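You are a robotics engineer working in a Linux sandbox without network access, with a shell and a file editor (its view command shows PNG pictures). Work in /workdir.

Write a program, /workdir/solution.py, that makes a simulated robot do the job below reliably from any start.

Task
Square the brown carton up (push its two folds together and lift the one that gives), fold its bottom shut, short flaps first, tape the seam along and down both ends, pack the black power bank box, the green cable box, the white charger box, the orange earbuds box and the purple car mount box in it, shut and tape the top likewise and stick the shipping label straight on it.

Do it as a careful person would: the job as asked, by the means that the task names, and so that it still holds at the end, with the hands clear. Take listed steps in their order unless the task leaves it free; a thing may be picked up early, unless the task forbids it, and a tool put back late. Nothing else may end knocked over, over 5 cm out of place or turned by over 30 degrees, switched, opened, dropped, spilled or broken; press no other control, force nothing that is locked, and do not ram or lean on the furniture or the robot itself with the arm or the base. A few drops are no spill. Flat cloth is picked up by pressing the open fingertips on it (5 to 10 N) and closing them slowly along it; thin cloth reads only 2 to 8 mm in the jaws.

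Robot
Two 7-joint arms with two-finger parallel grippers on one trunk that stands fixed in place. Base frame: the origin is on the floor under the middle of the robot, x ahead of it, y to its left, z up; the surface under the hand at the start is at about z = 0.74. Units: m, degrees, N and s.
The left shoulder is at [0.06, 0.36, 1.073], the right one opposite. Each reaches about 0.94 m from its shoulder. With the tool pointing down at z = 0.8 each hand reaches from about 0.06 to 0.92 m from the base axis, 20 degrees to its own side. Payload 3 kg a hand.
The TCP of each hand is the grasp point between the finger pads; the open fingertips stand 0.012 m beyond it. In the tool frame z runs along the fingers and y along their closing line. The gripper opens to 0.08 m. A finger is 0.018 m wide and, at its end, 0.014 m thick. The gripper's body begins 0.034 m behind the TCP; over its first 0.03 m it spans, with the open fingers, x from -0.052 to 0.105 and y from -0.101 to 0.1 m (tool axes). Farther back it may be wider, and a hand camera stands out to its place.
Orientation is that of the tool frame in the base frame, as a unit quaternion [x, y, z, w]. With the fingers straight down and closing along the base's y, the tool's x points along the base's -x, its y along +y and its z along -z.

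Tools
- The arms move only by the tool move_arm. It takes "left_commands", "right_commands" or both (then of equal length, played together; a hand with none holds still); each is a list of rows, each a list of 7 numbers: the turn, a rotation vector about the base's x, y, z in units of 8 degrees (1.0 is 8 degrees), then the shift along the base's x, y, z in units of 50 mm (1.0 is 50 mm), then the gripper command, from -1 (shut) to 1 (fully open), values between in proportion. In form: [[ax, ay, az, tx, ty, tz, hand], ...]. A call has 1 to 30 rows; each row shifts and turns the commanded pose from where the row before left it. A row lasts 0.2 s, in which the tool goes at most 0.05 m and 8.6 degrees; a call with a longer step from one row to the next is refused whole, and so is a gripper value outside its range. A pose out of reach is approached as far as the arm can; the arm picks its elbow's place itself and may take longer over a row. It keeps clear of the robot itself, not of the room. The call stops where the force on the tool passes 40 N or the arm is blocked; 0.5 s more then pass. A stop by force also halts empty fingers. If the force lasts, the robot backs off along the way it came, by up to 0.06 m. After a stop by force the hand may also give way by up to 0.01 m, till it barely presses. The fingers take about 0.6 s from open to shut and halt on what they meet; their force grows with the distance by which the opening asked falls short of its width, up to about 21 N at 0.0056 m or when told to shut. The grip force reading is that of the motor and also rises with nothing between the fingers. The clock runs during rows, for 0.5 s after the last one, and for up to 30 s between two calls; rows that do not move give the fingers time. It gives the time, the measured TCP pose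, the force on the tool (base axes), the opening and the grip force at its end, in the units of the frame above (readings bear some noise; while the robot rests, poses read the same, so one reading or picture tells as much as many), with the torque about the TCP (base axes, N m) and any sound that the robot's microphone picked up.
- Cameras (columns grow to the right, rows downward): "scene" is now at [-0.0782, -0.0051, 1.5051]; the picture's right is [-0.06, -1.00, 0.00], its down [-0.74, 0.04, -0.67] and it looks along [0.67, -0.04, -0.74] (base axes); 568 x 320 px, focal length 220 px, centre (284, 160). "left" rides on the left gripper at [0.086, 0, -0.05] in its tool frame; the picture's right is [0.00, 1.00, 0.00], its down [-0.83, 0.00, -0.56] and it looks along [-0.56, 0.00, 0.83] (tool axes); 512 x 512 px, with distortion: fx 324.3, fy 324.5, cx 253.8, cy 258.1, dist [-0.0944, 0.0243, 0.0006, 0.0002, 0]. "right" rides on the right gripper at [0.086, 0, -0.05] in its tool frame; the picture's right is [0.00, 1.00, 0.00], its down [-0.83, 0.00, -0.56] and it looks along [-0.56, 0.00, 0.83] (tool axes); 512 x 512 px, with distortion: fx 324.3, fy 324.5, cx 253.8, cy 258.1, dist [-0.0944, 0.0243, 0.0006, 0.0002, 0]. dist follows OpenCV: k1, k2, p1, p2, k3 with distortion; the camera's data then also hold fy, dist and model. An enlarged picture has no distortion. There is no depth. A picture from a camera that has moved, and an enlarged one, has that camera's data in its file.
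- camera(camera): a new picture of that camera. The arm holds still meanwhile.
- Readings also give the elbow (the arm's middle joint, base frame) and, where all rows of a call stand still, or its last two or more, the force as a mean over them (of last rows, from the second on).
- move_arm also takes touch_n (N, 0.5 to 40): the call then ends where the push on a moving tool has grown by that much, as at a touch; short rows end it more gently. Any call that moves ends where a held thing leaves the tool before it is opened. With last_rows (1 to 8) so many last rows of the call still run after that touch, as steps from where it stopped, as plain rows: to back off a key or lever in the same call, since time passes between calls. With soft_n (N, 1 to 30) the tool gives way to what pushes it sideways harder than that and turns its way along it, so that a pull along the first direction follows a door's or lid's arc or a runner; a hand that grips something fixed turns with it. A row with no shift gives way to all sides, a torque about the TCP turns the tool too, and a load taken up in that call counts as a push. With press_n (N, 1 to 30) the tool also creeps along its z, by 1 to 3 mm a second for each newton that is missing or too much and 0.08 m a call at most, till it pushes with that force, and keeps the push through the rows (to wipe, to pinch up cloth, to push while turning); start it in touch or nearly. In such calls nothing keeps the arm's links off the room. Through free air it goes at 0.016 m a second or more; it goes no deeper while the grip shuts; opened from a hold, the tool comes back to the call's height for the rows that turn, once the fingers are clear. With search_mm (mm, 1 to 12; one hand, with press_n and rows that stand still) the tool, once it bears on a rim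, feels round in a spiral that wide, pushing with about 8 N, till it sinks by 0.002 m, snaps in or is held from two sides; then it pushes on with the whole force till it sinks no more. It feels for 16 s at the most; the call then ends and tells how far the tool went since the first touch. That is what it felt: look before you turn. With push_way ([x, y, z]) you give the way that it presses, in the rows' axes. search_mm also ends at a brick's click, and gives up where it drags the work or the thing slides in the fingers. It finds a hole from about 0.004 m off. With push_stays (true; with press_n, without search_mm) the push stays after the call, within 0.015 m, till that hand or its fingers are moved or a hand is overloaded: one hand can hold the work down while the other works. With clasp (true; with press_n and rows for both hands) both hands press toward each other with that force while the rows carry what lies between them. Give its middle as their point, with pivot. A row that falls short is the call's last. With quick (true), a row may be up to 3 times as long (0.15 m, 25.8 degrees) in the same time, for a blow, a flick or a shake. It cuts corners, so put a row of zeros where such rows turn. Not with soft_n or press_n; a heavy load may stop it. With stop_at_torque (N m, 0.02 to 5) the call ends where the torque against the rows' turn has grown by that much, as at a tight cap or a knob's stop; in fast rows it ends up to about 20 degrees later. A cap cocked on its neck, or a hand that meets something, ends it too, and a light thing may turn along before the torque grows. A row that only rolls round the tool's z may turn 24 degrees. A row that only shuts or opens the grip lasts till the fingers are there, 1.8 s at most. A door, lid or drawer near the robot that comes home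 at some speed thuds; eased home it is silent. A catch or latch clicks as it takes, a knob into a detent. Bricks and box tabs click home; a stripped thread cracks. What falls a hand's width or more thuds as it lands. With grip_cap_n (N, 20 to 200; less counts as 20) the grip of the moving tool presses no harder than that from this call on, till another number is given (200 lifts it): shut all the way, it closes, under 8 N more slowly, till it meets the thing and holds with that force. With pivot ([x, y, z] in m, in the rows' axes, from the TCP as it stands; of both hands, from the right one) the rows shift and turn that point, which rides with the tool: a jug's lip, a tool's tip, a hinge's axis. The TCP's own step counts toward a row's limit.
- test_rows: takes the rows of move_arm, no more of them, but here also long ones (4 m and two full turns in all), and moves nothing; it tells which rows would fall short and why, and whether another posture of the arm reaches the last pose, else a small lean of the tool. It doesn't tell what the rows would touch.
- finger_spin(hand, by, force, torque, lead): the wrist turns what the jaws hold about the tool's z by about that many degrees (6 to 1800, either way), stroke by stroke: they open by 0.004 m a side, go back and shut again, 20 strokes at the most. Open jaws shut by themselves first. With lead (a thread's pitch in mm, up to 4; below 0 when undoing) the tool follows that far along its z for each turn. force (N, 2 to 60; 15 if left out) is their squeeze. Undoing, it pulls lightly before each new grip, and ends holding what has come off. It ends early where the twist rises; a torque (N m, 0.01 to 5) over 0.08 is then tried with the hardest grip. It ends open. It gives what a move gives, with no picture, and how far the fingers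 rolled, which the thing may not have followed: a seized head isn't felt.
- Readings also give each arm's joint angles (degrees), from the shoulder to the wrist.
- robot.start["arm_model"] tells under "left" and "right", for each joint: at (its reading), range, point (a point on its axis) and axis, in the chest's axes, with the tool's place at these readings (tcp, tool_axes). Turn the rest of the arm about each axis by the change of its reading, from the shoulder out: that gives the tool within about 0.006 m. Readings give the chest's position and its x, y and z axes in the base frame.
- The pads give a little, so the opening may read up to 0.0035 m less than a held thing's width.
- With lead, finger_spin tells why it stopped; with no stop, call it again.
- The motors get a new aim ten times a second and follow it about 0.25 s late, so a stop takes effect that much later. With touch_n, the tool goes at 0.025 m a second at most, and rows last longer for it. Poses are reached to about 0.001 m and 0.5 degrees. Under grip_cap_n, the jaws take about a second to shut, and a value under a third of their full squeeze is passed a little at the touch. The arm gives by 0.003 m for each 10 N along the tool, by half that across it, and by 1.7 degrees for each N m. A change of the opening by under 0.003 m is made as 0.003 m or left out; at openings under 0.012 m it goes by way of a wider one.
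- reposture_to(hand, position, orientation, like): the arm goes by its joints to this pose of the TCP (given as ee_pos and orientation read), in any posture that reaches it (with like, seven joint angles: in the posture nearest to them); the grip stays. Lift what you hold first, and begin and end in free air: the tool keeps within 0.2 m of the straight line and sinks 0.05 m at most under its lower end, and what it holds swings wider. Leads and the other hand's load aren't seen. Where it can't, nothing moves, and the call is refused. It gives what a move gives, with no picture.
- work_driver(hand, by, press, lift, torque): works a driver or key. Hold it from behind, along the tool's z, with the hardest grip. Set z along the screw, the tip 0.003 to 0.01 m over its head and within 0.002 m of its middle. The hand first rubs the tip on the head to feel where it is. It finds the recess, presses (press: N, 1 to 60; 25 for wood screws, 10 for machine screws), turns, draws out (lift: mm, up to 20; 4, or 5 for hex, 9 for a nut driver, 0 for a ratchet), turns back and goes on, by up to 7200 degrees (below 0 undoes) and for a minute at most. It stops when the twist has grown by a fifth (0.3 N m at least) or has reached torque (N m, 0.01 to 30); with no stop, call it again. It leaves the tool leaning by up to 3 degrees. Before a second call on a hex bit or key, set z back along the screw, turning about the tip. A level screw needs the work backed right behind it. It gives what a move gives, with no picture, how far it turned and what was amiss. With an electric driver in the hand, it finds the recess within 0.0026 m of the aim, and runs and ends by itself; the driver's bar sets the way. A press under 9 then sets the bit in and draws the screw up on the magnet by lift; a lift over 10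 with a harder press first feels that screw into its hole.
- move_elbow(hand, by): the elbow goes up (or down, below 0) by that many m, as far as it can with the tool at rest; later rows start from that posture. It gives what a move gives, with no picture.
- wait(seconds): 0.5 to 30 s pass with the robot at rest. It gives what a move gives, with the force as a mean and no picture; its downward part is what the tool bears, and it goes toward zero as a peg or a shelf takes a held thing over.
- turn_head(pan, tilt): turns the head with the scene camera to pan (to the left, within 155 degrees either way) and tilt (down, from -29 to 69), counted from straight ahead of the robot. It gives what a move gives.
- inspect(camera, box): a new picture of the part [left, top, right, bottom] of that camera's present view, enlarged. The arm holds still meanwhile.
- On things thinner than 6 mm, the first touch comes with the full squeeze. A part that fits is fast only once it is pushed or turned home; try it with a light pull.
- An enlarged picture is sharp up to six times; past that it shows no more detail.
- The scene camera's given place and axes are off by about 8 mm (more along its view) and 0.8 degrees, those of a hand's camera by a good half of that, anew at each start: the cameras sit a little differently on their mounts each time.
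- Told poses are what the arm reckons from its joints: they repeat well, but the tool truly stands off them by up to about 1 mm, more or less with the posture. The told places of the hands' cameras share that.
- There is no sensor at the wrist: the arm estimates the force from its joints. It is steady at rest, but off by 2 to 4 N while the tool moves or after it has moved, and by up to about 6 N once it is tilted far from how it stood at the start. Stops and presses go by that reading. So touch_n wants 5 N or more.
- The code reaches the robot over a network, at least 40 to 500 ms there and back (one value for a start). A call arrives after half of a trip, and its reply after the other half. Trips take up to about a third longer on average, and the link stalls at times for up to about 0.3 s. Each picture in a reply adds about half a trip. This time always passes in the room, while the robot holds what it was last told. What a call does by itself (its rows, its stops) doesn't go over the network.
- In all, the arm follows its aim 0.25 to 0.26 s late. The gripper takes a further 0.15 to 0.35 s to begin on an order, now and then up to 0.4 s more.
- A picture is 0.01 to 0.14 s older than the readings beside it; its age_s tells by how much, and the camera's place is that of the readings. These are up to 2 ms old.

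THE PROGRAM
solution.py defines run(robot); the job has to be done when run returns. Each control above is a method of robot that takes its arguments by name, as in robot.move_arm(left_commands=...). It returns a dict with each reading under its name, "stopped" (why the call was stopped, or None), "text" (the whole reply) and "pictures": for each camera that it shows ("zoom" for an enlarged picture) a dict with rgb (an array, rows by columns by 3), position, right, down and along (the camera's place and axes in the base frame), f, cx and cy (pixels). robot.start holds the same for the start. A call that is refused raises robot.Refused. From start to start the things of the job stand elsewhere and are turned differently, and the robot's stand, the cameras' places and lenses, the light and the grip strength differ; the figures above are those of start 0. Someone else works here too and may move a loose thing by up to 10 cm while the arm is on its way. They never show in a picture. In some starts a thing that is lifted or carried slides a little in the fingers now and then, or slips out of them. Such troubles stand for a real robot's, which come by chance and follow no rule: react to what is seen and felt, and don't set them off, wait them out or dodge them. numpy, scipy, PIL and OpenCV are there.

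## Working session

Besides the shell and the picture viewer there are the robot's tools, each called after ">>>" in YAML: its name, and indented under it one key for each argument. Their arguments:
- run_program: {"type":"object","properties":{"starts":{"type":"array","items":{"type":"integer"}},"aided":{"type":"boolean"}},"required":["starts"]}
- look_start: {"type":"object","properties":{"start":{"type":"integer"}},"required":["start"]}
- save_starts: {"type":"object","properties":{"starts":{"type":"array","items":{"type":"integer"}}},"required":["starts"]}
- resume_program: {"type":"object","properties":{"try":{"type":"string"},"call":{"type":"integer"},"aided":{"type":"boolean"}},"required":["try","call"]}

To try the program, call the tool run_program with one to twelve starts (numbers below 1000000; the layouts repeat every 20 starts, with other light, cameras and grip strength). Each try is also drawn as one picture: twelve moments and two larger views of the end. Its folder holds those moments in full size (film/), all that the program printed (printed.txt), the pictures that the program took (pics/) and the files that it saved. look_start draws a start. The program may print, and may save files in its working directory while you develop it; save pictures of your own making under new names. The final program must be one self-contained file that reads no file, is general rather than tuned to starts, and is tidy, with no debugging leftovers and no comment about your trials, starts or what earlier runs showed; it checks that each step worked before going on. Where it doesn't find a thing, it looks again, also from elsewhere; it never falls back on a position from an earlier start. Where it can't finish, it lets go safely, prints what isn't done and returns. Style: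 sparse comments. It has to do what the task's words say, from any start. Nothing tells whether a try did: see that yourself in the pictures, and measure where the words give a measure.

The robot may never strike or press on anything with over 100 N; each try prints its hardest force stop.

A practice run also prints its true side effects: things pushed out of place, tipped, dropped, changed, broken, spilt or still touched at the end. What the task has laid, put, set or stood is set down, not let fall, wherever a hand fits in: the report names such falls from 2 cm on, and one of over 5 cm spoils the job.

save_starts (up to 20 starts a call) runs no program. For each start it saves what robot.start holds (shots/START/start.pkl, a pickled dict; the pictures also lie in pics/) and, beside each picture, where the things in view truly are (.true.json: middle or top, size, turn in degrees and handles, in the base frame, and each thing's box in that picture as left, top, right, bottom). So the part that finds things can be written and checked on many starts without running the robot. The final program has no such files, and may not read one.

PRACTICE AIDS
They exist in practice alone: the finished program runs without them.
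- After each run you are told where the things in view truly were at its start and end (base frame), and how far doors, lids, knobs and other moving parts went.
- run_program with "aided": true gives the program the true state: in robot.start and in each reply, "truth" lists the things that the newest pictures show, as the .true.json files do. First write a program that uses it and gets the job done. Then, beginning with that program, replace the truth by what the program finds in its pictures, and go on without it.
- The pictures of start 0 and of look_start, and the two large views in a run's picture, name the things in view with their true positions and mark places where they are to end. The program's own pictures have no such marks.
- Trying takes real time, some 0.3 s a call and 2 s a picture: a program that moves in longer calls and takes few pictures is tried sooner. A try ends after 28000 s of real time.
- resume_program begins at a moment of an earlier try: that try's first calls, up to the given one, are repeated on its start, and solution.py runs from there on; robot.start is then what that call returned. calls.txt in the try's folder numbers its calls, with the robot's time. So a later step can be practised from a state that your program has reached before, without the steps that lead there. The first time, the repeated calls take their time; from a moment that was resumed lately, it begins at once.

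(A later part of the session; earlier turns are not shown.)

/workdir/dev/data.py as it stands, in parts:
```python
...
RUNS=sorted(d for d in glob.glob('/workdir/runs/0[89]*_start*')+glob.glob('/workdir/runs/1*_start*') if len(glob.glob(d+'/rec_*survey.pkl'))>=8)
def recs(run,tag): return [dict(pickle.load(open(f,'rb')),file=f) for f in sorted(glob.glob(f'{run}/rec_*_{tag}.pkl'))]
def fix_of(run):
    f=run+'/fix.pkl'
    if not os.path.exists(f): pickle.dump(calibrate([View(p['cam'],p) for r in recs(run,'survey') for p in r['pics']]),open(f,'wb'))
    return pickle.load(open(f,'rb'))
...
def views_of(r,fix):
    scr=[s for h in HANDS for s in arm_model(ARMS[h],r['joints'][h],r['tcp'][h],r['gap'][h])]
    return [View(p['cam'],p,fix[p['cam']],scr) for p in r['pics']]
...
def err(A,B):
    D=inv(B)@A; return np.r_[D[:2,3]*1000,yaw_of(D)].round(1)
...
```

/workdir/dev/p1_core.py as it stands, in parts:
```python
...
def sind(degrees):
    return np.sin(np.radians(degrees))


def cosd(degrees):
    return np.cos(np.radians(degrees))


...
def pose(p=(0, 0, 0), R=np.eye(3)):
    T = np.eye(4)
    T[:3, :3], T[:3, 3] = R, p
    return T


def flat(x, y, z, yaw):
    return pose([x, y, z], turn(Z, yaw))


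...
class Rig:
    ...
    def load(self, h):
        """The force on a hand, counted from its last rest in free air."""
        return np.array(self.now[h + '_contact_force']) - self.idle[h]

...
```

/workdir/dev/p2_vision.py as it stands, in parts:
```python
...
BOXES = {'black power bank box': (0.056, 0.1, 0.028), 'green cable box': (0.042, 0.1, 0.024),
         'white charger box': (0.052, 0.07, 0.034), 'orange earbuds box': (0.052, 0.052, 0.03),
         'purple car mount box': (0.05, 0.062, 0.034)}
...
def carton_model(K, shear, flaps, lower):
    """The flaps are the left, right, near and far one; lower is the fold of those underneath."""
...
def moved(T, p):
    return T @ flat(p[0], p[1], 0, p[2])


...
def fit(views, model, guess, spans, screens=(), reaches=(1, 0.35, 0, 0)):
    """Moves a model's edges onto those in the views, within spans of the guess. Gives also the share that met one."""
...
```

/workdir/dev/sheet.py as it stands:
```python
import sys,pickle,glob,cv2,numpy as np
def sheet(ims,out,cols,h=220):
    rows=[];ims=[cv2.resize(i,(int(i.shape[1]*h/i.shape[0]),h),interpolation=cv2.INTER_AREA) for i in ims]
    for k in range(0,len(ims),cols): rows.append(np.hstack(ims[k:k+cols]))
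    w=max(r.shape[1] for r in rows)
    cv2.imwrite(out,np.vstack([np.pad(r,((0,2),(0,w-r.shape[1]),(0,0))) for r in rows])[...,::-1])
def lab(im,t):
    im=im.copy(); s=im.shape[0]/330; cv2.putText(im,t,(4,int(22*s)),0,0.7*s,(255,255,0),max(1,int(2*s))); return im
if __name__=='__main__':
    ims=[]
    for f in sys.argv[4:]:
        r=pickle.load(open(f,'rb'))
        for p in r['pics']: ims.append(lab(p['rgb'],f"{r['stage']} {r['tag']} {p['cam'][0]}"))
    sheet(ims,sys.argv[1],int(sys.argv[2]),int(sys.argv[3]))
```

```bash
cd /workdir; cut -c1-200 runs/091_start44/log.txt | head -60; grep -n "room" runs/091_start*/log.txt | awk 'NR%6==1'
```

```text
#1 t2 park:224 | l [0.42,0.38,1.13] e[0,0,0] 0d F[0.8,0.2,-0.8] g80.0 q[0,-36,-3,144,-2,72,-2] 
=====  0
#3 t5 cycle:16 | r [0.65,-0.257,0.869] e[0,0,0] 0d F[-0.7,-1.3,-0.5] g55.0 q[13,29,-1,108,-11,53,11] 
   gun [0.68, -0.235, 0.769] 10.0 0
room 0.0066682302593708285
#6 t7 cycle:21 | r [0.649,-0.258,0.775] e[0,0,0] 0d F[-0.8,-1.2,1.9] g55.0 
#7 t10 cycle:22 | r [0.65,-0.258,0.776] e[0,0,1] 0d F[-0.4,1.3,3.4] g24.2 
#8 t11 cycle:24 | r [0.647,-0.235,0.777] e[1,-1,2] 0d F[0.8,-2.6,4.9] g23.8 
#9 t12 cycle:25 | r [0.646,-0.233,0.775] e[0,0,0] 0d F[0.4,-1.0,0.2] g49.5 
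#10 t14 cycle:26 | r [0.646,-0.234,0.869] e[0,0,0] 0d F[0.5,0.4,0.6] g49.5 q[15,29,-1,108,-11,54,12] 
   gun [0.678, -0.216, 0.769] 9.0 0
#13 t16 cycle:29 | r [0.649,-0.236,0.77] e[1,0,1] 1d F[-1.0,1.9,4.7] g49.5 
#14 t18 cycle:30 | r [0.648,-0.236,0.769] e[0,1,0] 0d F[0.1,1.7,2.8] g21.8 
   force 25.4
#15 t20 cycle:32 | r [0.648,-0.237,0.819] e[0,0,0] 1d F[-1.0,0.3,-4.7] g21.8 
#16 t26 carry:10 | r [0.651,-0.192,0.955] e[1,-1,0] 0d F[-2.1,0.6,-4.6] g21.8 q[-16,16,28,129,126,36,17] 
   held [-0.0388 -0.0174  0.0013] -6.3
#19 t29 carry:10 | r [0.851,-0.17,0.971] e[0,1,0] 1d F[-1.0,2.1,0.0] g21.8 q[-13,61,23,68,85,70,97] 
#20 t32 cycle:49 | r [0.874,-0.032,0.971] e[-1,1,0] 0d F[-0.4,-1.6,0.1] g21.8 q[1,72,25,47,85,60,103] 
   held [-0.0387 -0.017   0.0011] -6.2
#23 t33 cycle:51 | r [0.851,-0.17,0.972] e[0,0,1] 0d F[0.6,2.5,-0.3] g21.8 
#24 t39 carry:10 | r [0.642,-0.239,0.83] e[0,-1,-1] 0d F[4.0,-1.6,0.5] g21.8 q[10,29,2,117,-2,34,4] 
#25 t42 cycle:54 | r [0.643,-0.237,0.773] e[1,1,3] 1d F[-2.1,1.6,8.5] g21.8 
#26 t44 cycle:55 | r [0.642,-0.238,0.773] e[-1,0,3] 2d F[-0.8,0.2,5.0] g49.9 
#27 t46 cycle:56 | r [0.643,-0.238,0.891] e[0,0,1] 0d F[-1.2,0.1,4.1] g49.9 q[10,22,2,118,-1,40,3] 
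   gun [0.678, -0.216, 0.769] 9.0 0
=====  1
#30 t49 cycle:16 | r [0.648,-0.237,0.869] e[0,1,0] 1d F[1.1,-0.6,1.1] g55.0 q[15,29,-1,107,-10,54,13] 
   gun [0.678, -0.216, 0.769] 9.0 0
room 0.0031432327228098833
   extra {'stopped': 'stopped in row 6 (right hand): the force on the tool passed its limit at 40 N (the readings are from after the stop); the commanded pose is now the me'}
#33 t51 cycle:29 | r [0.649,-0.237,0.773] e[0,0,4] 1d F[-0.3,1.4,-1.6] g55.0 q[10,40,2,107,-2,42,4] 
#34 t52 run:77 | r [0.649,-0.237,0.773] e[0,-1,0] 0d F[-1.0,-0.5,-1.8] g55.0 q[9,39,3,107,-2,42,4] 
#35 t56 park:224 | r [0.42,-0.38,1.13] e[0,0,0] 1d F[-1.5,0.8,-0.8] g55.0 q[0,-36,-3,144,-1,72,-2] 
=====  2
#38 t59 cycle:16 | r [0.648,-0.237,0.869] e[0,0,0] 0d F[1.4,-0.4,-0.9] g55.0 q[7,29,8,107,-16,55,17] 
   gun [0.678, -0.216, 0.769] 9.0 0
room 0.0025985075737906516
#41 t61 cycle:29 | r [0.648,-0.238,0.772] e[1,0,2] 1d F[-0.5,2.1,6.2] g55.0 
#42 t64 cycle:30 | r [0.647,-0.238,0.772] e[0,0,2] 1d F[-0.5,2.5,7.0] g21.8 
   force 25.2
#43 t65 cycle:32 | r [0.646,-0.24,0.819] e[-1,-1,0] 0d F[-0.2,-0.7,-4.8] g21.8 
#44 t71 carry:10 | r [0.649,-0.193,0.956] e[0,-1,1] 0d F[-1.7,1.8,-2.3] g21.8 q[-29,18,42,128,126,32,14] 
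   held [-0.0366 -0.0174  0.0031] -7.6
#47 t74 carry:10 | r [0.85,-0.172,0.969] e[1,0,-1] 1d F[-2.1,1.4,-0.7] g21.8 q[-19,63,32,69,79,66,96] 
#48 t76 cycle:49 | r [0.873,-0.034,0.969] e[0,0,0] 0d F[0.5,-0.8,-0.5] g21.8 q[-3,73,34,50,79,57,101] 
   held [-0.0369 -0.0168  0.0033] -6.9
#51 t78 cycle:51 | r [0.848,-0.171,0.97] e[0,1,1] 0d F[1.6,0.6,-1.0] g21.8 
#52 t84 carry:10 | r [0.645,-0.237,0.833] e[1,1,0] 0d F[3.6,-2.2,-1.4] g21.8 q[2,29,10,116,-9,35,9] 
#53 t86 cycle:54 | r [0.644,-0.237,0.774] e[0,1,2] 1d F[-0.6,2.2,6.3] g21.8 
#54 t89 cycle:55 | r [0.644,-0.237,0.774] e[0,0,1] 1d F[-1.0,-0.1,5.7] g49.9 
#55 t91 cycle:56 | r [0.644,-0.238,0.893] e[0,0,1] 0d F[-0.7,0.8,4.4] g49.9 q[1,22,11,117,-6,41,7] 
   gun [0.679, -0.215, 0.769] 9.0 0
=====  3
#58 t93 cycle:16 | r [0.65,-0.236,0.869] e[1,1,0] 0d F[-0.1,0.2,0.9] g55.0 q[7,30,8,107,-16,55,16] 
   gun [0.679, -0.215, 0.769] 9.0 0
room 0.0030781448111016317
   extra {'stopped': 'stopped in row 6 (right hand): the force on the tool passed its limit at 40 N (the readings are from after the stop); the commanded pose is now the me'}
#61 t96 cycle:29 | r [0.65,-0.237,0.772] e[1,0,3] 0d F[-0.2,-0.9,0.9] g55.0 q[2,40,10,106,-9,43,8] 
#62 t96 run:77 | r [0.65,-0.237,0.772] e[0,0,0] 0d F[-0.2,-0.7,0.3] g55.0 q[2,40,10,106,-9,43,8] 
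runs/091_start25/log.txt:5:room 0.004303325490099312
runs/091_start43/log.txt:5:room 0.006589792830681863
runs/091_start44/log.txt:5:room 0.0066682302593708285
runs/091_start62/log.txt:5:room 0.0066682302593708285
runs/091_start69/log.txt:6:room 0.006957476891380207
runs/091_start76/log.txt:5:room 0.006668230259370879
```

```bash
cd /workdir; grep -h '!!' runs/090_start*/log.txt runs/089_start*/log.txt | sort | uniq -c | sort -rn | head -40; ls runs/090_start21 | tr '\n' ' ' | cut -c1-3000; ls runs/090_start21/pics | wc -l
```

```text
      1    !! 15: carton moved 0.013 12
      1    !! #319 heard thud
calls.txt ck_s0.pkl ck_s1.pkl ck_s10.pkl ck_s11.pkl ck_s12.pkl ck_s13.pkl ck_s14.pkl ck_s15.pkl ck_s16.pkl ck_s17.pkl ck_s18.pkl ck_s19.pkl ck_s2.pkl ck_s20.pkl ck_s21.pkl ck_s22.pkl ck_s23.pkl ck_s24.pkl ck_s25.pkl ck_s26.pkl ck_s27.pkl ck_s28.pkl ck_s29.pkl ck_s3.pkl ck_s30.pkl ck_s4.pkl ck_s5.pkl ck_s6.pkl ck_s7.pkl ck_s8.pkl ck_s9.pkl film film.png fix.pkl log.txt pics printed.txt rec_001_survey.pkl rec_003_survey.pkl rec_004_survey.pkl rec_005_survey.pkl rec_007_survey.pkl rec_010_survey.pkl rec_013_survey.pkl rec_016_survey.pkl rec_019_survey.pkl rec_022_blank.pkl rec_029_blank.pkl rec_040_tube.pkl rec_050_carton.pkl rec_062_carton.pkl rec_072_carton.pkl rec_080_carton.pkl rec_085_gun.pkl rec_092_heldgun.pkl rec_100_heldgun.pkl rec_104_heldgun.pkl rec_114_heldgun.pkl rec_127_carton.pkl rec_134_heldgun.pkl rec_154_gun.pkl rec_158_carton.pkl rec_176_carton.pkl rec_185_carton.pkl rec_189_box.pkl rec_194_heldbox.pkl rec_205_carton.pkl rec_208_box.pkl rec_213_heldbox.pkl rec_224_carton.pkl rec_227_box.pkl rec_232_heldbox.pkl rec_237_carton.pkl rec_240_box.pkl rec_245_heldbox.pkl rec_256_carton.pkl rec_259_box.pkl rec_264_heldbox.pkl rec_269_carton.pkl rec_279_carton.pkl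 rec_286_carton.pkl rec_296_carton.pkl rec_305_carton.pkl rec_311_gun.pkl rec_318_heldgun.pkl rec_326_heldgun.pkl rec_330_heldgun.pkl rec_340_heldgun.pkl rec_353_carton.pkl rec_360_heldgun.pkl rec_380_gun.pkl rec_384_carton.pkl rec_387_label.pkl rec_392_label.pkl rec_400_heldlabel.pkl rec_433_stucklabel.pkl solution.py v_near.png 
254
```

```bash
cd /workdir; cat > tmp/a.py <<'E'
import sys; sys.path.insert(0,'/workdir/dev')
from data import *
run='/workdir/runs/090_start21'
ims=[]
for f in ['rec_040_tube','rec_050_carton','rec_062_carton','rec_072_carton','rec_080_carton','rec_127_carton','rec_158_carton','rec_176_carton','rec_185_carton','rec_279_carton','rec_286_carton','rec_296_carton']:
    r=pickle.load(open(f'{run}/{f}.pkl','rb'))
    for p in r['pics']: ims.append(lab(p['rgb'],f"{r['stage']} {r['tag']} {p['cam'][0]}"))
sheet(ims,'tmp/m.png',6,250)
print(ims[0].shape)
E
python tmp/a.py
```

```text
(320, 568, 3)
```

View /workdir/tmp/m.png

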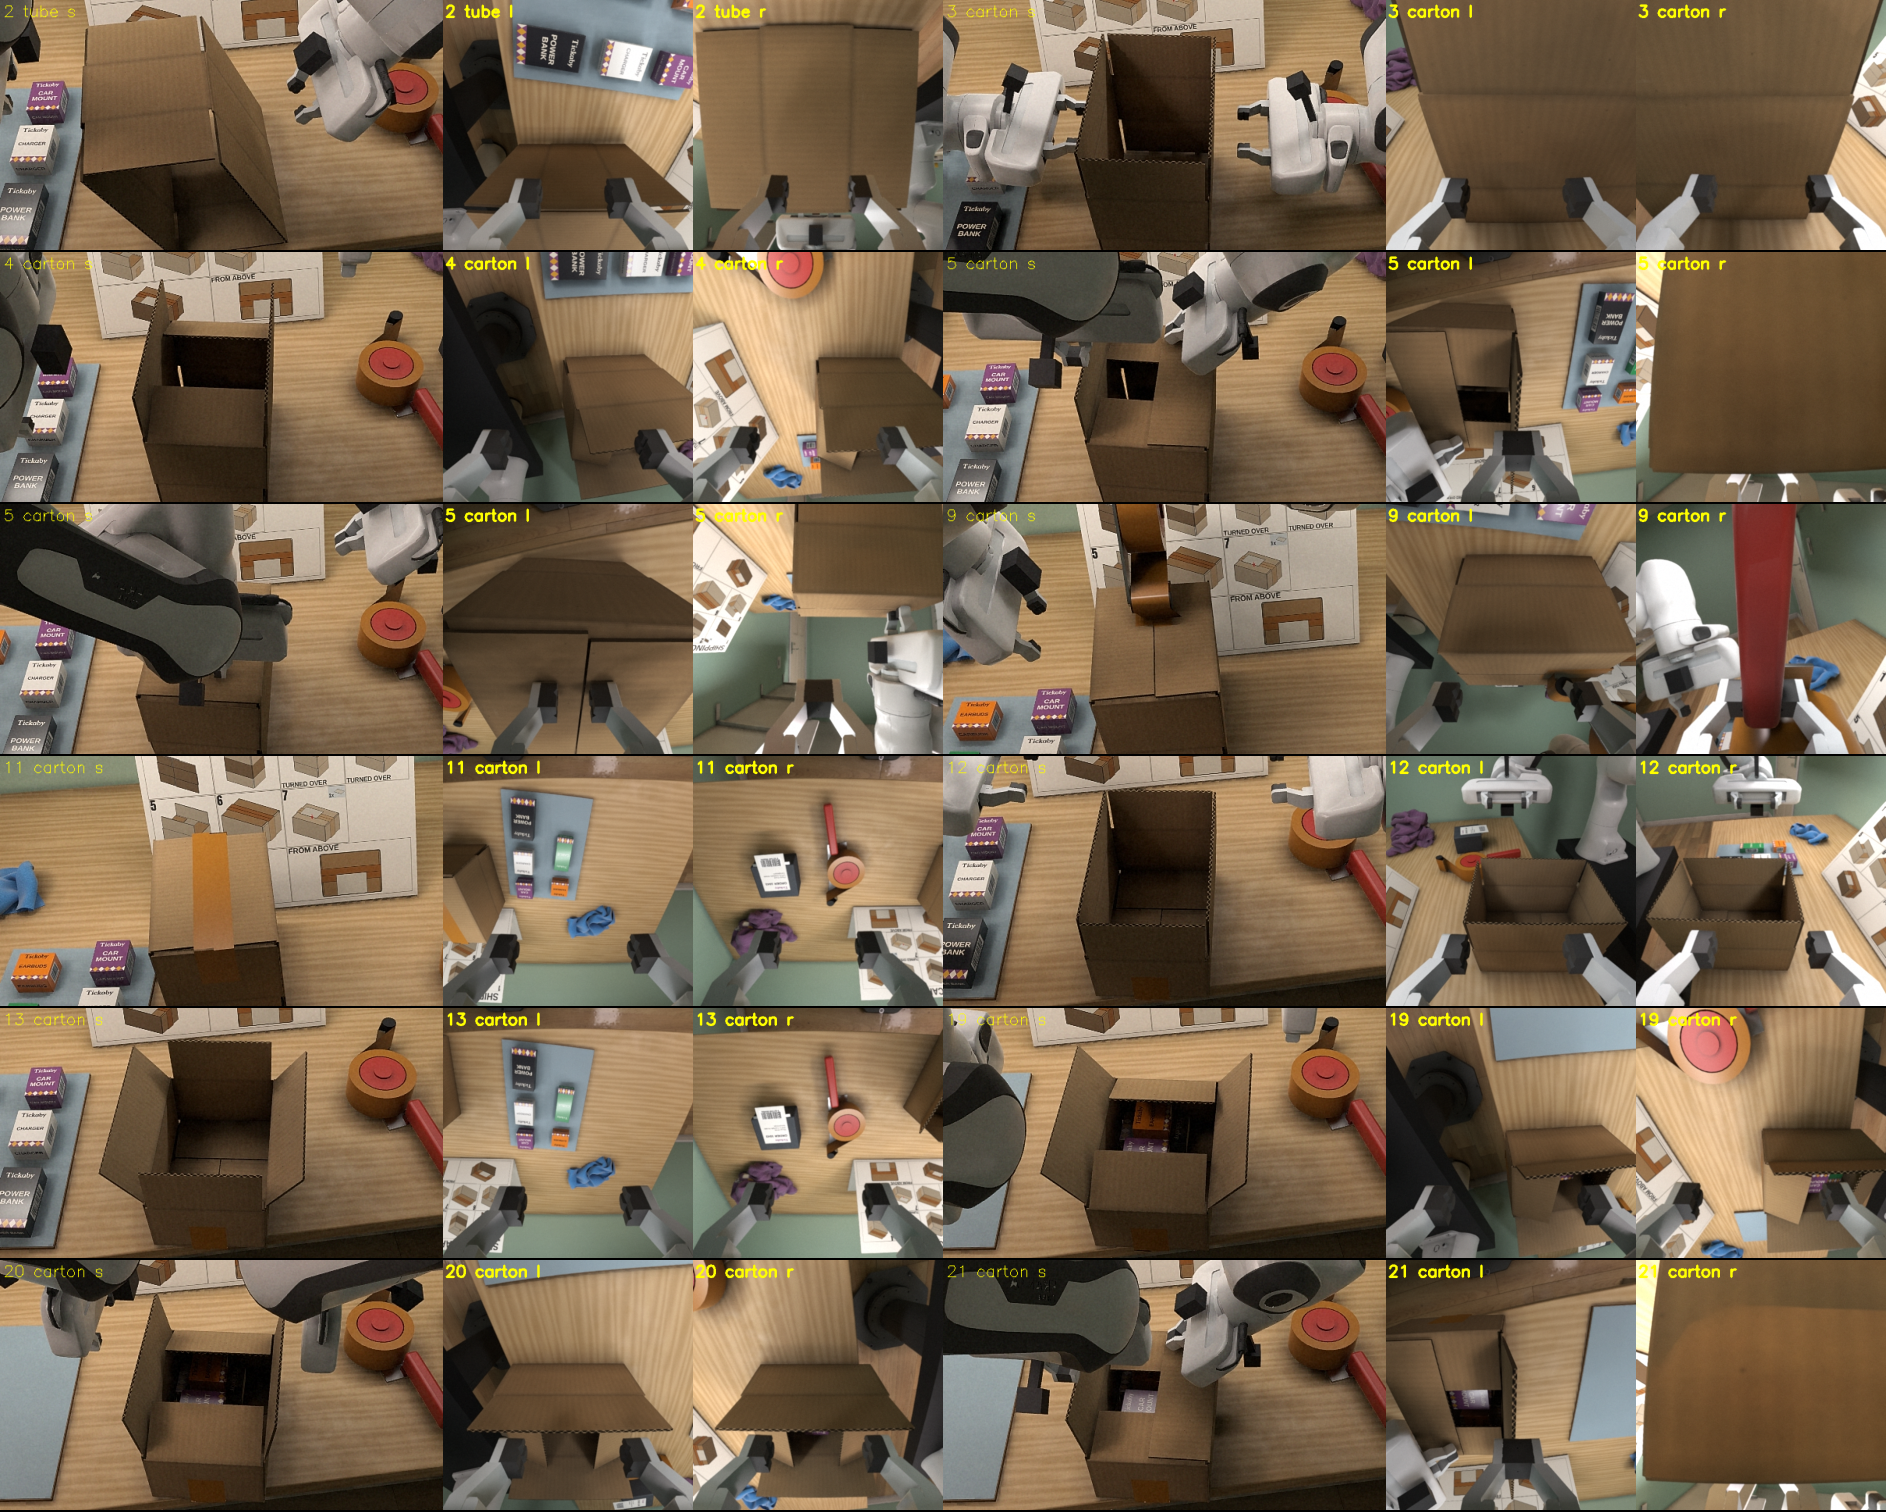

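```bash
cd /workdir; cat >> dev/data.py <<'E'
def true_carton(r):
    seen,old=r['truth'],r['guess']; z=old[2,3]; flaps=[np.nan]*4; K=None; shear=np.nan
    if 'brown carton inside' in seen:
        t=seen['brown carton inside']; K=flat(*t['top'][:2],z,(t['yaw']+90)%180-90)
    elif 'brown carton' in seen:
        t=seen['brown carton']; F=flat(*t['centre'][:2],z,(t['yaw']+90)%180-90); K=F@pose([0,-0.076*np.sign((inv(old)@F)[1,3]),0])
    if K is None: return None,flaps
    for n,f in seen.items():
        if n.endswith('flap'):
            c=at(inv(K),f.get('centre',f.get('top')))
            if ('bottom' in n)==(z>0.88): flaps[(0 if c[1]>0 else 1) if 'back' in n or 'front' in n else (2 if c[0]<0 else 3)]=f['now']
    return K,flaps
E
cat > tmp/a.py <<'E'
import sys; sys.path.insert(0,'/workdir/dev')
from data import *
run='/workdir/runs/090_start21'; fix=fix_of(run)
R=recs(run,'carton')
print([(n,{k:v for k,v in t.items() if k not in('box','call','name')}) for n,t in R[1]['truth'].items() if 'carton' in n])
for r in R:
    V=views_of(r,fix); K0=r['guess']; K,fl=true_carton(r); lower=0 if K0[2,3]>.88 else 90
    model=lambda p: carton_model(moved(K0,p),p[3],p[4:],lower)
    t=time.time(); p,share=fit(V,model,[0,0,0,0,*r['flaps']],[.02,.02,6,4,12,12,12,12])
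    print(r['stage'],len(V),'guess',err(K0,K),'err',err(moved(K0,p),K),'shear',p[3].round(1),(p[4:]-fl).round(),np.round(fl),round(share,2),round(time.time()-t,2))
E
python tmp/a.py
```

```text
[('brown carton', {'centre': [0.473, 0.055, 0.866], 'size': [0.22, 0.101, 0.004], 'yaw': 170.0, 'tilt': 90, 'foot_top_z': [0.816, 0.917]}), ('brown carton inside', {'top': [0.459, -0.02, 0.911], 'size': [0.208, 0.138], 'yaw': 170.0}), ('brown carton back wall', {'centre': [0.444, -0.096, 0.866], 'moves': 'turns', 'axis': [0.0, 0.0, 1.0], 'pivot': [0.336, -0.074, 0.866], 'now': 90.3, 'shut_open': [90.0, 0.0]}), ('brown carton left bottom flap', {'centre': [0.535, -0.034, 0.931], 'handles': [[0.505, -0.053, 0.944]], 'moves': 'turns', 'axis': [-0.19, -0.98, 0.0], 'pivot': [0.569, -0.04, 0.913], 'now': 62.8, 'shut_open': [90.0, 0.0]}), ('brown carton left wall', {'centre': [0.569, -0.04, 0.866], 'moves': 'turns', 'axis': [0.0, 0.0, 1.0], 'pivot': [0.553, -0.114, 0.866], 'now': 89.7, 'shut_open': [90.0, 0.0]}), ('brown carton right wall', {'centre': [0.349, 0.0, 0.866], 'moves': 'turns', 'axis': [0.0, 0.0, 1.0], 'pivot': [0.364, 0.074, 0.866], 'now': 89.7, 'shut_open': [90.0, 0.0]}), ('brown carton right bottom flap', {'centre': [0.384, -0.006, 0.927], 'handles': [[0.416, 0.012, 0.937]], 'moves': 'turns', 'axis': [0.19, 0.98, 0.0], 'pivot': [0.349, 0.0, 0.913], 'now': 69.4, 'shut_open': [90.0, 0.0]}), ('brown carton back bottom flap', {'centre': [0.444, -0.095, 0.955], 'handles': [[0.409, -0.088, 0.985]], 'moves': 'turns', 'axis': [-0.98, 0.18, 0.0], 'pivot': [0.444, -0.096, 0.917], 'now': 1.2, 'shut_open': [90.0, 0.0]}), ('brown carton front bottom flap', {'centre': [0.473, 0.055, 0.955], 'handles': [[0.508, 0.049, 0.985]], 'moves': 'turns', 'axis': [0.98, -0.18, 0.0], 'pivot': [0.473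, 0.055, 0.917], 'now': 0.1, 'shut_open': [90.0, 0.0]})]
3 3 guess [ 0.2 -1.   0. ] err [-0.6 -0.3 -0. ] shear 0.3 [ 0. -0. nan -1.] [ 0.  0. nan  0.] 0.67 0.07
4 3 guess [-9.  -1.2  0.3] err [-0.5 -0.7 -0.5] shear -0.2 [-0. -0. -1. -0.] [ 0.  1. 69. 63.] 0.66 0.08
5 3 guess [-7.8 -1.2  1.4] err [-2.4 -1.4 -0.2] shear -1.7 [-0.  2.  0. -1.] [ 0. 90. 90. 90.] 0.68 0.06
5 3 guess [-0.7 -5.8  0.1] err [-2.9 -0.6 -0.3] shear -1.7 [ 2. -1. -2. -1.] [90. 90. 90. 90.] 0.58 0.07
9 3 guess [ 1. -1.  0.] err [-2.  -0.7 -0.2] shear -1.0 [ 1. -0. -3. -0.] [90. 90. 90. 90.] 0.64 0.05
11 3 guess [-1.8 -0.2 -1.2] err [-2.4 -0.7 -0.3] shear -1.3 [ 1.  2. -1. nan] [90. 90. 90. nan] 0.59 0.05
12 3 guess [ 3.3 -1.4  1. ] err [ 2.1 -1.4  0.5] shear 2.1 [-1.  1.  1. -0.] [2. 1. 0. 0.] 0.65 0.08
13 3 guess [ 1.1  0.8 -0.2] err [ 3.4  0.2 -0.2] shear 1.7 [-0. -0. nan -1.] [-35. -35.  nan   0.] 0.79 0.05
14 2 guess [ 0.  -1.2  1.1] err [ 2.3 -1.3  0.2] shear 1.5 [-1.  0. -0. -1.] [-35. -35.  -0.   0.] 0.69 0.06
15 2 guess [ 1.4 -1.   0. ] err [ 1.7 -1.5 -0.2] shear 1.8 [-1.  0. -0. -0.] [-35. -35.  -2.   0.] 0.69 0.06
16 2 guess [ 0.7  1.4 -0.5] err [ 1.8 -1.3 -0.2] shear 1.7 [-1.  0. -0. -3.] [-35. -35.  -2.   0.] 0.68 0.06
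17 2 guess [-0.2 -1.8  0.6] err [ 1.7 -0.9 -0.2] shear 1.5 [-1. -0. -1. -1.] [-35. -35.  -2.   0.] 0.67 0.06
18 2 guess [0.5 0.  0. ] err [ 1.8 -1.4 -0.3] shear 2.2 [-1.  0. -0. -0.] [-35. -35.  -2.   0.] 0.68 0.06
19 3 guess [1.4 0.3 0.5] err [ 2.9 -0.8 -0.3] shear 1.9 [-0. -0.  0.  0.] [-35. -35.  67.  65.] 0.76 0.07
20 3 guess [ 0.1 -0.7 -0.5] err [ 1.6 -0.7 -0.2] shear 1.4 [ 0. -0. -0. -0.] [-9. -9. 67. 65.] 0.73 0.07
21 3 guess [ 0.8  1.9 -0.1] err [2.3 0.1 0.4] shear 1.4 [-0.  1.  1. -0.] [-9. 90. 90. 90.] 0.69 0.06
21 3 guess [-0.2 -1.1  0.2] err [ 1.7 -1.1 -0.2] shear 1.4 [-0.  1. -5. nan] [90. 90. 90. nan] 0.58 0.06
25 3 guess [2.8 7.1 2. ] err [1.2 0.3 0. ] shear 1.8 [ 1.  0. -5. -0.] [90. 90. 90. 90.] 0.64 0.06
27 3 guess [-1.2 -0.8 -0. ] err [ 1.9 -0.7  0.3] shear 1.4 [-2. nan -2. nan] [90. nan 90. nan] 0.64 0.06
```

```bash
cd /workdir; cat > tmp/a.py <<'E'
import sys; sys.path.insert(0,'/workdir/dev')
from data import *
from collections import defaultdict
rng=np.random.default_rng(0); S=defaultdict(list)
for run in RUNS:
  if '090' not in run and '089' not in run: continue
  fix=fix_of(run); seen=set()
  for r in recs(run,'carton'):
    V=views_of(r,fix); K0=r['guess']; K,fl=true_carton(r); lower=0 if K0[2,3]>.88 else 90
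    if K is None: continue
    key=(r['stage'],r['stage'] in seen); seen.add(r['stage'])
    model=lambda p: carton_model(moved(K0,p),p[3],p[4:],lower)
    g=np.array([0,0,0,0,*r['flaps']],float); sp=np.array([.02,.02,6,4,12,12,12,12])
    p,share=fit(V,model,g,sp)
    e=err(moved(K0,p),K); e[0]-=(1 if lower else 1)*p[3]*1.34
    p2,s2=fit(V,model,g+sp*rng.uniform(-1,1,8)*[1,1,1,.5,1,1,1,1],sp)
    a=rng.uniform(0,360); p3,s3=fit(V,model,g+[.05*cosd(a),.05*sind(a),0,0,0,0,0,0],sp)
    bad=lambda q: np.abs((q-p)[:3]/[.002,.002,1]).max()>1
    S[key].append((share,*np.abs(e),np.nanmax(np.abs(p[4:]-fl)[:2]),np.nanmax(np.r_[0,np.abs(p[4:]-fl)[2:]]),abs(p[3]),bad(p2),s2 if bad(p2) else 0,s3 if bad(p3) else 0))
for k in sorted(S):
    a=np.array(S[k],float); print(k,len(a),'share %.2f..%.2f'%(a[:,0].min(),a[:,0].max()),'max',np.nanmax(a[:,1:7],0).round(1),'lost',int(a[:,7].sum()),'wrong share',a[:,8:].max(0).round(2))
E
python tmp/a.py 2>&1 | grep -v -i warn
```

```text
(3, False) 11 share 0.55..0.67 max [3.3 1.5 0.5 1.7 3.3 1.5] lost 2 wrong share [0.61 0.46]
(4, False) 11 share 0.61..0.68 max [1.  1.6 0.5 0.8 4.4 1.1] lost 0 wrong share [0.  0.5]
(5, False) 11 share 0.62..0.68 max [1.9 2.9 0.5 3.1 1.3 2.8] lost 0 wrong share [0.   0.45]
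(5, True) 11 share 0.51..0.61 max [2.2 2.9 1.4 3.6 9.4 2.5] lost 1 wrong share [0.46 0.35]
(9, False) 9 share 0.62..0.68 max [1.7 1.2 0.7 2.1 4.6 1.9] lost 2 wrong share [0.58 0.44]
(11, False) 8 share 0.56..0.62 max [ 1.3  0.8  0.5 12.2  1.2  2.7] lost 0 wrong share [0.   0.42]
(12, False) 8 share 0.62..0.67 max [1.5 1.4 0.5 1.  1.4 2.2] lost 0 wrong share [0.   0.58]
(13, False) 8 share 0.71..0.79 max [2.  1.1 0.6 1.6 4.3 2.6] lost 0 wrong share [0.   0.45]
(14, False) 8 share 0.65..0.75 max [2.6 1.7 0.5 1.8 1.2 2.6] lost 0 wrong share [0.   0.47]
(15, False) 7 share 0.62..0.72 max [2.3 1.8 0.4 1.9 1.  2.3] lost 1 wrong share [0.43 0.48]
(16, False) 7 share 0.66..0.72 max [2.3 1.5 0.5 1.3 2.7 2.6] lost 1 wrong share [0.59 0.52]
(17, False) 7 share 0.65..0.71 max [1.5 1.9 0.6 1.3 1.1 2.4] lost 0 wrong share [0.  0.5]
(18, False) 6 share 0.65..0.71 max [1.1 1.7 0.6 1.5 1.8 2.5] lost 0 wrong share [0.   0.46]
(19, False) 6 share 0.73..0.78 max [1.4 1.1 0.3 1.  1.8 2.4] lost 0 wrong share [0.   0.37]
(20, False) 6 share 0.73..0.76 max [1.2 0.8 0.4 0.7 0.6 1.5] lost 0 wrong share [0.   0.47]
(21, False) 6 share 0.64..0.69 max [1.7 1.2 0.7 1.5 1.2 1.9] lost 0 wrong share [0.   0.33]
(21, True) 6 share 0.56..0.62 max [ 0.8  1.3  0.6  0.9 11.9  1.6] lost 1 wrong share [0.49 0.4 ]
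(25, False) 4 share 0.63..0.68 max [1.2 0.8 0.5 5.4 4.6 1.8] lost 1 wrong share [0.63 0.51]
(27, False) 4 share 0.63..0.64 max [1.4 1.1 0.5 4.  4.3 1.4] lost 0 wrong share [0.   0.35]
```

```bash
cd /workdir; cat > tmp/a.py <<'E'
import sys; sys.path.insert(0,'/workdir/dev')
from data import *
for run in sorted(glob.glob('runs/08[7-9]_*')+glob.glob('runs/09*')):
    last={}; out=[]
    for f in sorted(glob.glob(run+'/rec_*.pkl')):
        r=pickle.load(open(f,'rb'))
        for n,t in r['truth'].items():
            if 'carton' in n and n!='brown carton': continue
            c=np.array(t.get('centre',t.get('top')))
            if n in last and norm(c-last[n])>.012:
                st=r['stage']
                handled=(n=='brown carton' and (st in(2,3,9,12,25))) or (n=='red tape gun' and (r['tag']=='heldgun' or st in(9,11,25,27) or '091' in run)) or ('box' in n and (c[2]>.8 or r['tag']=='carton' or st>18)) or (n=='shipping label' and st==29)
                if not handled: out.append(f"{st}:{os.path.basename(f)[4:-4]} {n.split()[0]} {np.round(c-last[n],3).tolist()}")
            last[n]=c
    print(run[5:],st if out else '',out[:6])
print(last.keys())
E
python tmp/a.py 2>&1 | cut -c1-260
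```

```text
Traceback (most recent call last):
  File "/workdir/tmp/a.py", line 11, in <module>
    st=r['stage']
       ~^^^^^^^^^
KeyError: 'stage'
```

```bash
cd /workdir; sed -i "s/st=r\['stage'\]/st=r.get('stage',-1)/" tmp/a.py; python tmp/a.py 2>&1 | cut -c1-260
```

```text
087_start20 -1 ['-1:030_blank brown [-0.03, -0.001, 0.0]', '-1:042_tube brown [0.0, 0.05, 0.103]', '-1:051_stand_up brown [0.002, -0.039, 0.021]', '-1:090_inhand red [0.058, 0.003, 0.186]', '-1:096_inhand red [-0.001, 0.002, -0.038]', '-1:100_inhand red [0.087
087_start23 -1 ['-1:030_blank brown [-0.094, 0.025, 0.0]', '-1:042_tube brown [-0.001, 0.051, 0.104]', '-1:051_stand_up brown [-0.002, -0.04, 0.02]']
087_start24 -1 ['-1:030_blank brown [-0.04, 0.005, 0.0]', '-1:042_tube brown [0.0, 0.052, 0.104]', '-1:051_stand_up brown [-0.002, -0.1, 0.02]', '-1:090_inhand red [-0.016, 0.012, 0.184]', '-1:096_inhand red [-0.008, -0.009, -0.037]', '-1:100_inhand red [0.178
087_start29 -1 ['-1:030_blank brown [-0.042, 0.02, 0.0]', '-1:042_tube brown [0.001, 0.05, 0.102]', '-1:051_stand_up brown [0.001, -0.1, 0.022]', '-1:090_inhand red [0.058, 0.004, 0.186]']
087_start35 -1 ['-1:030_blank brown [-0.03, 0.003, 0.0]']
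087_start38 -1 ['-1:030_blank brown [-0.083, 0.002, 0.0]', '-1:042_tube brown [0.0, 0.051, 0.103]', '-1:051_stand_up brown [0.0, -0.041, 0.021]', '-1:090_inhand red [-0.033, -0.002, 0.189]', '-1:096_inhand red [0.003, 0.004, -0.04]', '-1:100_inhand red [0.194,
088_start23 6 ['1:029_blank brown [-0.095, 0.024, 0.0]']
088_start29 6 ['1:029_blank brown [-0.041, 0.02, 0.0]']
088_start35 6 ['1:029_blank brown [-0.034, 0.003, 0.0]']
088_start38 11 ['1:029_blank brown [-0.085, 0.002, 0.0]']
089_start29  []
090_start21 29 ['1:029_blank brown [-0.093, 0.03, 0.0]']
090_start22 17 ['1:029_blank brown [-0.041, 0.005, 0.0]', '15:229_carton brown [-0.027, 0.01, 0.0]']
090_start25 29 ['1:029_blank brown [-0.014, 0.03, 0.0]']
090_start26  []
090_start27 3 ['1:029_blank brown [-0.039, 0.002, 0.0]']
090_start30 1 ['1:029_blank brown [-0.04, 0.029, 0.0]']
090_start31 9 ['1:029_blank brown [-0.042, 0.005, 0.0]']
090_start32  []
090_start43 19 ['1:029_blank brown [-0.098, 0.025, 0.0]', '19:281_carton brown [0.014, -0.004, 0.0]']
090_start44 18 ['1:029_blank brown [-0.043, 0.005, 0.0]']
090_start55 15 ['1:029_blank brown [-0.032, 0.002, 0.0]']
090_start57 29 ['1:029_blank brown [0.01, 0.019, 0.0]']
091_start25  []
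091_start27  []
091_start43 0 ['0:010_gun brown [-0.001, 0.012, 0.0]']
091_start44  []
091_start57  []
091_start61  []
091_start62  []
091_start66  []
091_start69  []
091_start73  []
091_start74  []
091_start76 0 ['0:029_heldgun leaflet [0.012, 0.006, 0.0]']
dict_keys(['brown carton', 'black power bank box', 'green cable box', 'white charger box', 'orange earbuds box', 'purple car mount box', 'shipping label', 'red tape gun', 'leaflet', 'label feeder', 'picking mat'])
```

```bash
cd /workdir; W=170 dev/lg 090_start22 17 17 | head -20; cat > tmp/a.py <<'E'
import sys; sys.path.insert(0,'/workdir/dev')
from data import *
for run in ['runs/090_start22','runs/090_start44','runs/090_start43','runs/090_start55']:
  print(run)
  for f in sorted(glob.glob(run+'/rec_*box.pkl'))[-3:]:
    r=pickle.load(open(f,'rb')); print(f[-20:],r['name'],{n[:5]:(t['centre'],t['yaw']) for n,t in r['truth'].items() if 'box' in n and n==r['name']})
  print(open(run+'/printed.txt').read()[-300:])
E
python tmp/a.py
```

```text
===== 17 <lambda> 20:00:10
#245 t458 pack:329 | l [0.736,0.461,0.85] e[1,1,0] 1d F[-1.3,1.9,0.6] g79.6 q[-18,35,10,115,-2,3,-190] 
#247 t460 pack:332 | l [0.735,0.46,0.779] e[0,0,-1] 0d F[-0.2,-1.0,-0.9] g79.6 
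#248 t462 pack:333 | l [0.734,0.459,0.78] e[-1,-1,0] 0d F[-0.6,-0.8,-0.3] g50.3 
#249 t463 pack:334 | l [0.734,0.459,0.809] e[-1,0,-1] 0d F[-1.2,0.0,-1.5] g50.3 
#250 t469 pack:335 | l [0.528,0.045,0.978] e[-1,0,0] 0d F[0.6,-2.1,-2.1] g50.3 q[22,20,20,106,-26,77,-35] 
   in hand [-0.008  0.     0.015] 0
#252 t470 pack:340 | l [0.528,0.046,0.859] e[0,0,-1] 0d F[-0.5,0.6,0.3] g50.3 
#253 t473 pack:341 | l [0.552,0.046,0.819] e[0,0,-1] 0d F[0.0,0.6,-0.2] g50.3 
#254 t474 pack:343 | l [0.552,0.046,0.819] e[0,0,-1] 0d F[-0.2,0.5,-0.2] g80.0 
#255 t476 pack:347 | l [0.529,0.046,0.84] e[0,0,-1] 0d F[-0.1,-0.1,1.7] g80.0 
#256 t478 pack:348 | l [0.529,0.046,0.84] e[0,0,-1] 0d F[-0.2,0.0,1.7] g0.0 
#257 t480 pack:350 | l [0.529,0.046,0.805] e[0,0,-1] 0d F[-1.0,0.5,0.6] g0.0 
#258 t481 pack:352 | l [0.529,0.046,0.805] e[0,0,-1] 0d F[-0.8,0.3,0.2] g22.0 
#259 t483 pack:352 | l [0.529,0.046,0.805] e[0,0,-1] 0d F[-0.7,0.4,0.1] g43.9 
#260 t484 pack:352 | l [0.529,0.046,0.805] e[0,0,-1] 0d F[-0.9,0.5,0.3] g66.0 
#261 t486 pack:353 | l [0.528,0.046,0.978] e[-1,0,0] 0d F[1.0,0.0,1.2] g50.1 q[22,20,19,106,-26,77,-35] 
   carton  [ [0.525, 0.103, 0.792] y3.0 t90] [i [0.529, 0.027, 0.748] y3.0 tNone] Bw=90 fbf=90 Btf=-33 lw=90 ltf=1 ftf=-34 rw=90 rtf=-1
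   flaps [-33.5, -32.9, 1.4, -1.4] moved [-0.0006 -0.0005] 0.5
   packed orange earbuds box [0.076, 0.014, 0.042] 0 0
runs/090_start22
rt22/rec_245_box.pkl orange earbuds box {'orang': ([0.735, 0.46, 0.763], -90.0)}
/rec_250_heldbox.pkl orange earbuds box {'orang': ([0.528, 0.045, 0.961], 2.0)}
rt22/rec_264_box.pkl purple car mount box {'purpl': ([0.75, 0.35, 0.765], -88.0)}
edge 0.43000000000000005 side 0.1
FAILED 18 <lambda> Stuck('stopped in row 4 (left hand): the force on the tool passed its limit at 40 N (the readings are from after the stop); the commanded pose is now the measured one') ['15: carton moved 0.013 12']

runs/090_start44
/rec_247_heldbox.pkl orange earbuds box {'orang': ([0.587, 0.041, 0.96], -12.0)}
rt44/rec_261_box.pkl purple car mount box {'purpl': ([0.8, 0.35, 0.765], -88.0)}
/rec_266_heldbox.pkl purple car mount box {'purpl': ([0.586, 0.036, 0.959], -12.0)}
edge 0.48000000000000004 side 0.1
FAILED 22 take_gun Stuck('stopped in row 18 (right hand): the held thing left the tool; the commanded pose is now the measured one') ['#319 heard thud']

runs/090_start43
/rec_247_heldbox.pkl orange earbuds box {'orang': ([0.484, -0.053, 0.96], -13.0)}
rt43/rec_261_box.pkl purple car mount box {'purpl': ([0.7, 0.2, 0.765], -86.0)}
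/rec_266_heldbox.pkl purple car mount box {'purpl': ([0.48, -0.055, 0.958], -13.0)}
edge 0.38 side -0.05
FAILED 22 take_gun Stuck('stopped in row 10 (right hand): the held thing left the tool; the commanded pose is now the measured one') []

runs/090_start55
/rec_198_heldbox.pkl black power bank box {'black': ([0.535, 0.087, 0.962], 170.0)}
rt55/rec_213_box.pkl green cable box {'green': ([0.62, 0.51, 0.76], -92.0)}
/rec_219_heldbox.pkl green cable box {'green': ([0.537, 0.084, 0.963], -11.0)}
edge 0.43000000000000005 side 0.15000000000000002
FAILED 15 <lambda> Stuck('stopped in row 6 (left hand): the arm was blocked (forearm on something outside); the commanded pose is now the measured one') []
```

```bash
cd /workdir; for s in 21 57; do echo "--- $s"; W=150 dev/lg 090_start$s 23 26 'mark|=====|held' | sed 's/  */ /g'; done; for s in 25 32; do echo "--- $s"; W=150 dev/lg 090_start$s 23 26 'rip|snap' | grep mark | sed 's/  */ /g'; done
```

```text
--- 21
===== 23 tape_far_end 20:10:34
 mark [0.1138, -0.058, 90.0, 45.0, 2.0, 0.0] M-1.15 tw0.0 rip 
 mark [0.1138, -0.058, 90.0, 45.0, 3.0, 0.0] M-1.15 tw1.0 
 mark [0.1138, -0.058, 90.0, 45.0, 4.0, 0.0] M-1.12 tw1.0 
 mark [0.1138, -0.058, 90.0, 45.0, 5.0, 0.0] M-1.27 tw2.3 
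 mark [0.1138, -0.04, 90.0, 45.0, 6.5, 0.0] M-1.3 tw5.5 snap, rip 
 mark [0.1138, 0.0025, 90.0, 40.0, 9.0, 0.0] M-0.68 tw0.0 rip, rip 
 mark [0.1068, 0.0025, 0.0, 25.0, 0.0, 0.014] M-0.72 tw0.0 
===== 24 tape_first_stretch 20:11:41
 held [-0.0363 -0.0162 0.0073] -8.9
 mark [0.1068, 0.0025, 0.0, 25.0, 0.0, -0.002] M-0.31 tw0.0 
 mark [0.0888, 0.0025, 0.0, 25.0, -2.0, -0.001] M-0.1 tw0.0 rip 
 mark [0.03, 0.0025, 0.0, 22.0, -3.5, 0.0] M0.06 tw1.0 rip, rip 
 mark [0.036, 0.0025, 0.0, 20.0, 0.0, 0.012] M-0.58 tw0.0 
===== 25 make_room 20:12:15
 held [-0.0354 -0.0158 0.0068] -9.3
===== 26 tape_near_end 20:13:34
 mark [0.05, 0.0025, 0.0, 22.0, -2.5, 0.0] M0.2 tw0.0 rip 
 mark [-0.095, 0.0025, 0.0, 25.0, -4.0, 0.0] M0.16 tw2.3 rip, rip, rip 
 mark [-0.1138, 0.0025, -90.0, -8.0, -6.3, 0.0] M0.0 tw3.2 
 mark [-0.1138, -0.012, -90.0, -38.0, -7.7, 0.0] M0.03 tw5.5 rip 
 mark [-0.1138, -0.032, -90.0, -66.0, -9.7, 0.0] M0.04 tw6.5 rip 
 mark [-0.1138, -0.06, -90.0, -62.0, -12.0, 0.0] M0.24 tw7.7 rip, snap, rip 
 mark [-0.1138, -0.06, -90.0, -52.0, -12.0, 0.0] M0.14 tw8.7 
 mark [-0.1138, -0.06, -90.0, -47.0, -12.0, 0.0] M0.2 tw8.7 
 mark [-0.1138, -0.06, -90.0, -43.0, -12.0, 0.0] M0.26 tw10.0 
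 mark [-0.1138, -0.06, -90.0, -39.0, -12.0, 0.0] M0.23 tw10.0 snap 
===== 27 return_gun 20:15:38
--- 57
===== 23 tape_far_end 20:07:10
 mark [0.1138, -0.058, 90.0, 45.0, 2.0, 0.0] M-0.34 tw0.0 rip 
 mark [0.1138, -0.058, 90.0, 45.0, 3.0, 0.0] M-0.38 tw0.6 
 mark [0.1138, -0.058, 90.0, 45.0, 4.0, 0.0] M-0.43 tw1.6 
 mark [0.1138, -0.04, 90.0, 45.0, 5.5, 0.0] M-0.45 tw3.9 snap, rip 
 mark [0.1138, 0.0025, 90.0, 40.0, 8.0, 0.0] M-0.22 tw0.6 rip 
 mark [0.1068, 0.0025, 0.0, 25.0, 0.0, 0.014] M-0.09 tw0.0 
===== 24 tape_first_stretch 20:08:27
 held [-0.0371 -0.0171 0.0068] -11.4
 mark [0.1068, 0.0025, 0.0, 25.0, 0.0, -0.002] M0.62 tw0.0 rip 
 mark [0.0888, 0.0025, 0.0, 25.0, -2.0, -0.001] M0.5 tw0.6 rip 
 mark [0.03, 0.0025, 0.0, 22.0, -3.5, 0.0] M0.53 tw2.3 rip, rip 
 mark [0.036, 0.0025, 0.0, 20.0, 0.0, 0.012] M0.06 tw0.0 
===== 25 make_room 20:09:07
 held [-0.0374 -0.0166 0.0069] -11.6
===== 26 tape_near_end 20:10:35
 mark [0.05, 0.0025, 0.0, 22.0, -2.5, 0.0] M0.54 tw0.0 rip 
 mark [-0.095, 0.0025, 0.0, 25.0, -4.0, 0.0] M0.67 tw3.2 rip, rip, rip 
 mark [-0.1138, 0.0025, -90.0, -8.0, -6.3, 0.0] M0.53 tw4.8 
 mark [-0.1138, -0.012, -90.0, -38.0, -7.7, 0.0] M0.62 tw7.4 
 mark [-0.1138, -0.032, -90.0, -66.0, -9.7, 0.0] M0.63 tw8.1 
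 mark [-0.1138, -0.06, -90.0, -62.0, -12.0, 0.0] M0.75 tw10.6 
 mark [-0.1138, -0.06, -90.0, -52.0, -12.0, 0.0] M0.72 tw11.3 
 mark [-0.1138, -0.06, -90.0, -47.0, -12.0, 0.0] M0.47 tw11.3 
 mark [-0.1138, -0.06, -90.0, -43.0, -12.0, 0.0] M0.51 tw11.3 snap 
===== 27 return_gun 20:12:15
--- 25
 mark [0.1138, -0.058, 90.0, 45.0, 2.0, 0.0] M-0.74 tw0.6 rip 
 mark [0.1138, -0.04, 90.0, 45.0, 4.5, 0.0] M-0.95 tw4.5 snap, rip 
 mark [0.1138, 0.0025, 90.0, 40.0, 7.0, 0.0] M-0.7 tw6.1 rip 
 mark [0.1068, 0.0025, 0.0, 25.0, 0.0, -0.002] M0.1 tw0.0 rip 
 mark [0.0888, 0.0025, 0.0, 25.0, -2.0, -0.001] M0.38 tw0.0 rip 
 mark [0.03, 0.0025, 0.0, 22.0, -3.5, 0.0] M0.42 tw0.6 rip, rip 
 mark [0.05, 0.0025, 0.0, 22.0, -2.5, 0.0] M0.5 tw0.0 rip 
 mark [-0.095, 0.0025, 0.0, 25.0, -4.0, 0.0] M0.54 tw2.3 rip, rip, rip 
 mark [-0.1138, -0.032, -90.0, -66.0, -9.7, 0.0] M0.28 tw8.4 rip 
 mark [-0.1138, -0.06, -90.0, -62.0, -12.0, 0.0] M0.84 tw9.4 rip, snap, rip 
 mark [-0.1138, -0.06, -90.0, -39.0, -12.0, 0.0] M0.57 tw10.6 snap 
--- 32
 mark [0.1138, -0.058, 90.0, 45.0, 2.0, 0.0] M-0.46 tw1.0 rip 
 mark [0.1138, -0.04, 90.0, 45.0, 5.5, 0.0] M-0.48 tw4.2 snap, rip 
 mark [0.1138, 0.0025, 90.0, 40.0, 8.0, 0.0] M0.13 tw3.2 rip, rip 
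 mark [0.0888, 0.0025, 0.0, 25.0, -2.0, -0.001] M0.88 tw1.0 rip 
 mark [0.03, 0.0025, 0.0, 22.0, -3.5, 0.0] M0.98 tw1.0 rip, rip 
 mark [0.05, 0.0025, 0.0, 22.0, -2.5, 0.0] M0.77 tw1.0 rip 
 mark [-0.095, 0.0025, 0.0, 25.0, -4.0, 0.0] M1.03 tw1.9 rip, rip, rip, rip 
 mark [-0.1138, 0.0025, -90.0, -8.0, -6.3, 0.0] M1.01 tw4.2 rip 
 mark [-0.1138, -0.032, -90.0, -66.0, -9.7, 0.0] M0.87 tw7.4 rip 
 mark [-0.1138, -0.06, -90.0, -62.0, -12.0, 0.0] M1.08 tw8.7 rip, snap, rip 
 mark [-0.1138, -0.06, -90.0, -39.0, -12.0, 0.0] M1.25 tw9.7 snap 
```

```bash
cd /workdir; cat > tmp/a.py <<'E'
import sys; sys.path.insert(0,'/workdir/dev')
from data import *
for f in sorted(glob.glob('shots/*/pics/*scene*.true.json'),key=lambda f:int(f.split('/')[1])):
    import json; t={x['name']:x for x in json.load(open(f))} if isinstance(json.load(open(f)),list) else None
    if t is None: print(json.load(open(f)).keys()); break
    m=np.array(t['picking mat']['centre'][:2])
    print(f.split('/')[1],m,t['picking mat']['yaw'],*[f"{n[:4]}{np.round((np.array(t[n]['centre'][:2])-m)*1000).astype(int).tolist()}{t[n]['yaw']:.0f}".replace(' ','') for n in ['brown carton','red tape gun','shipping label','label feeder','leaflet',*BOXES] if n in t])
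E
python tmp/a.py
```

```text
dict_keys(['time_s', 'things'])
```

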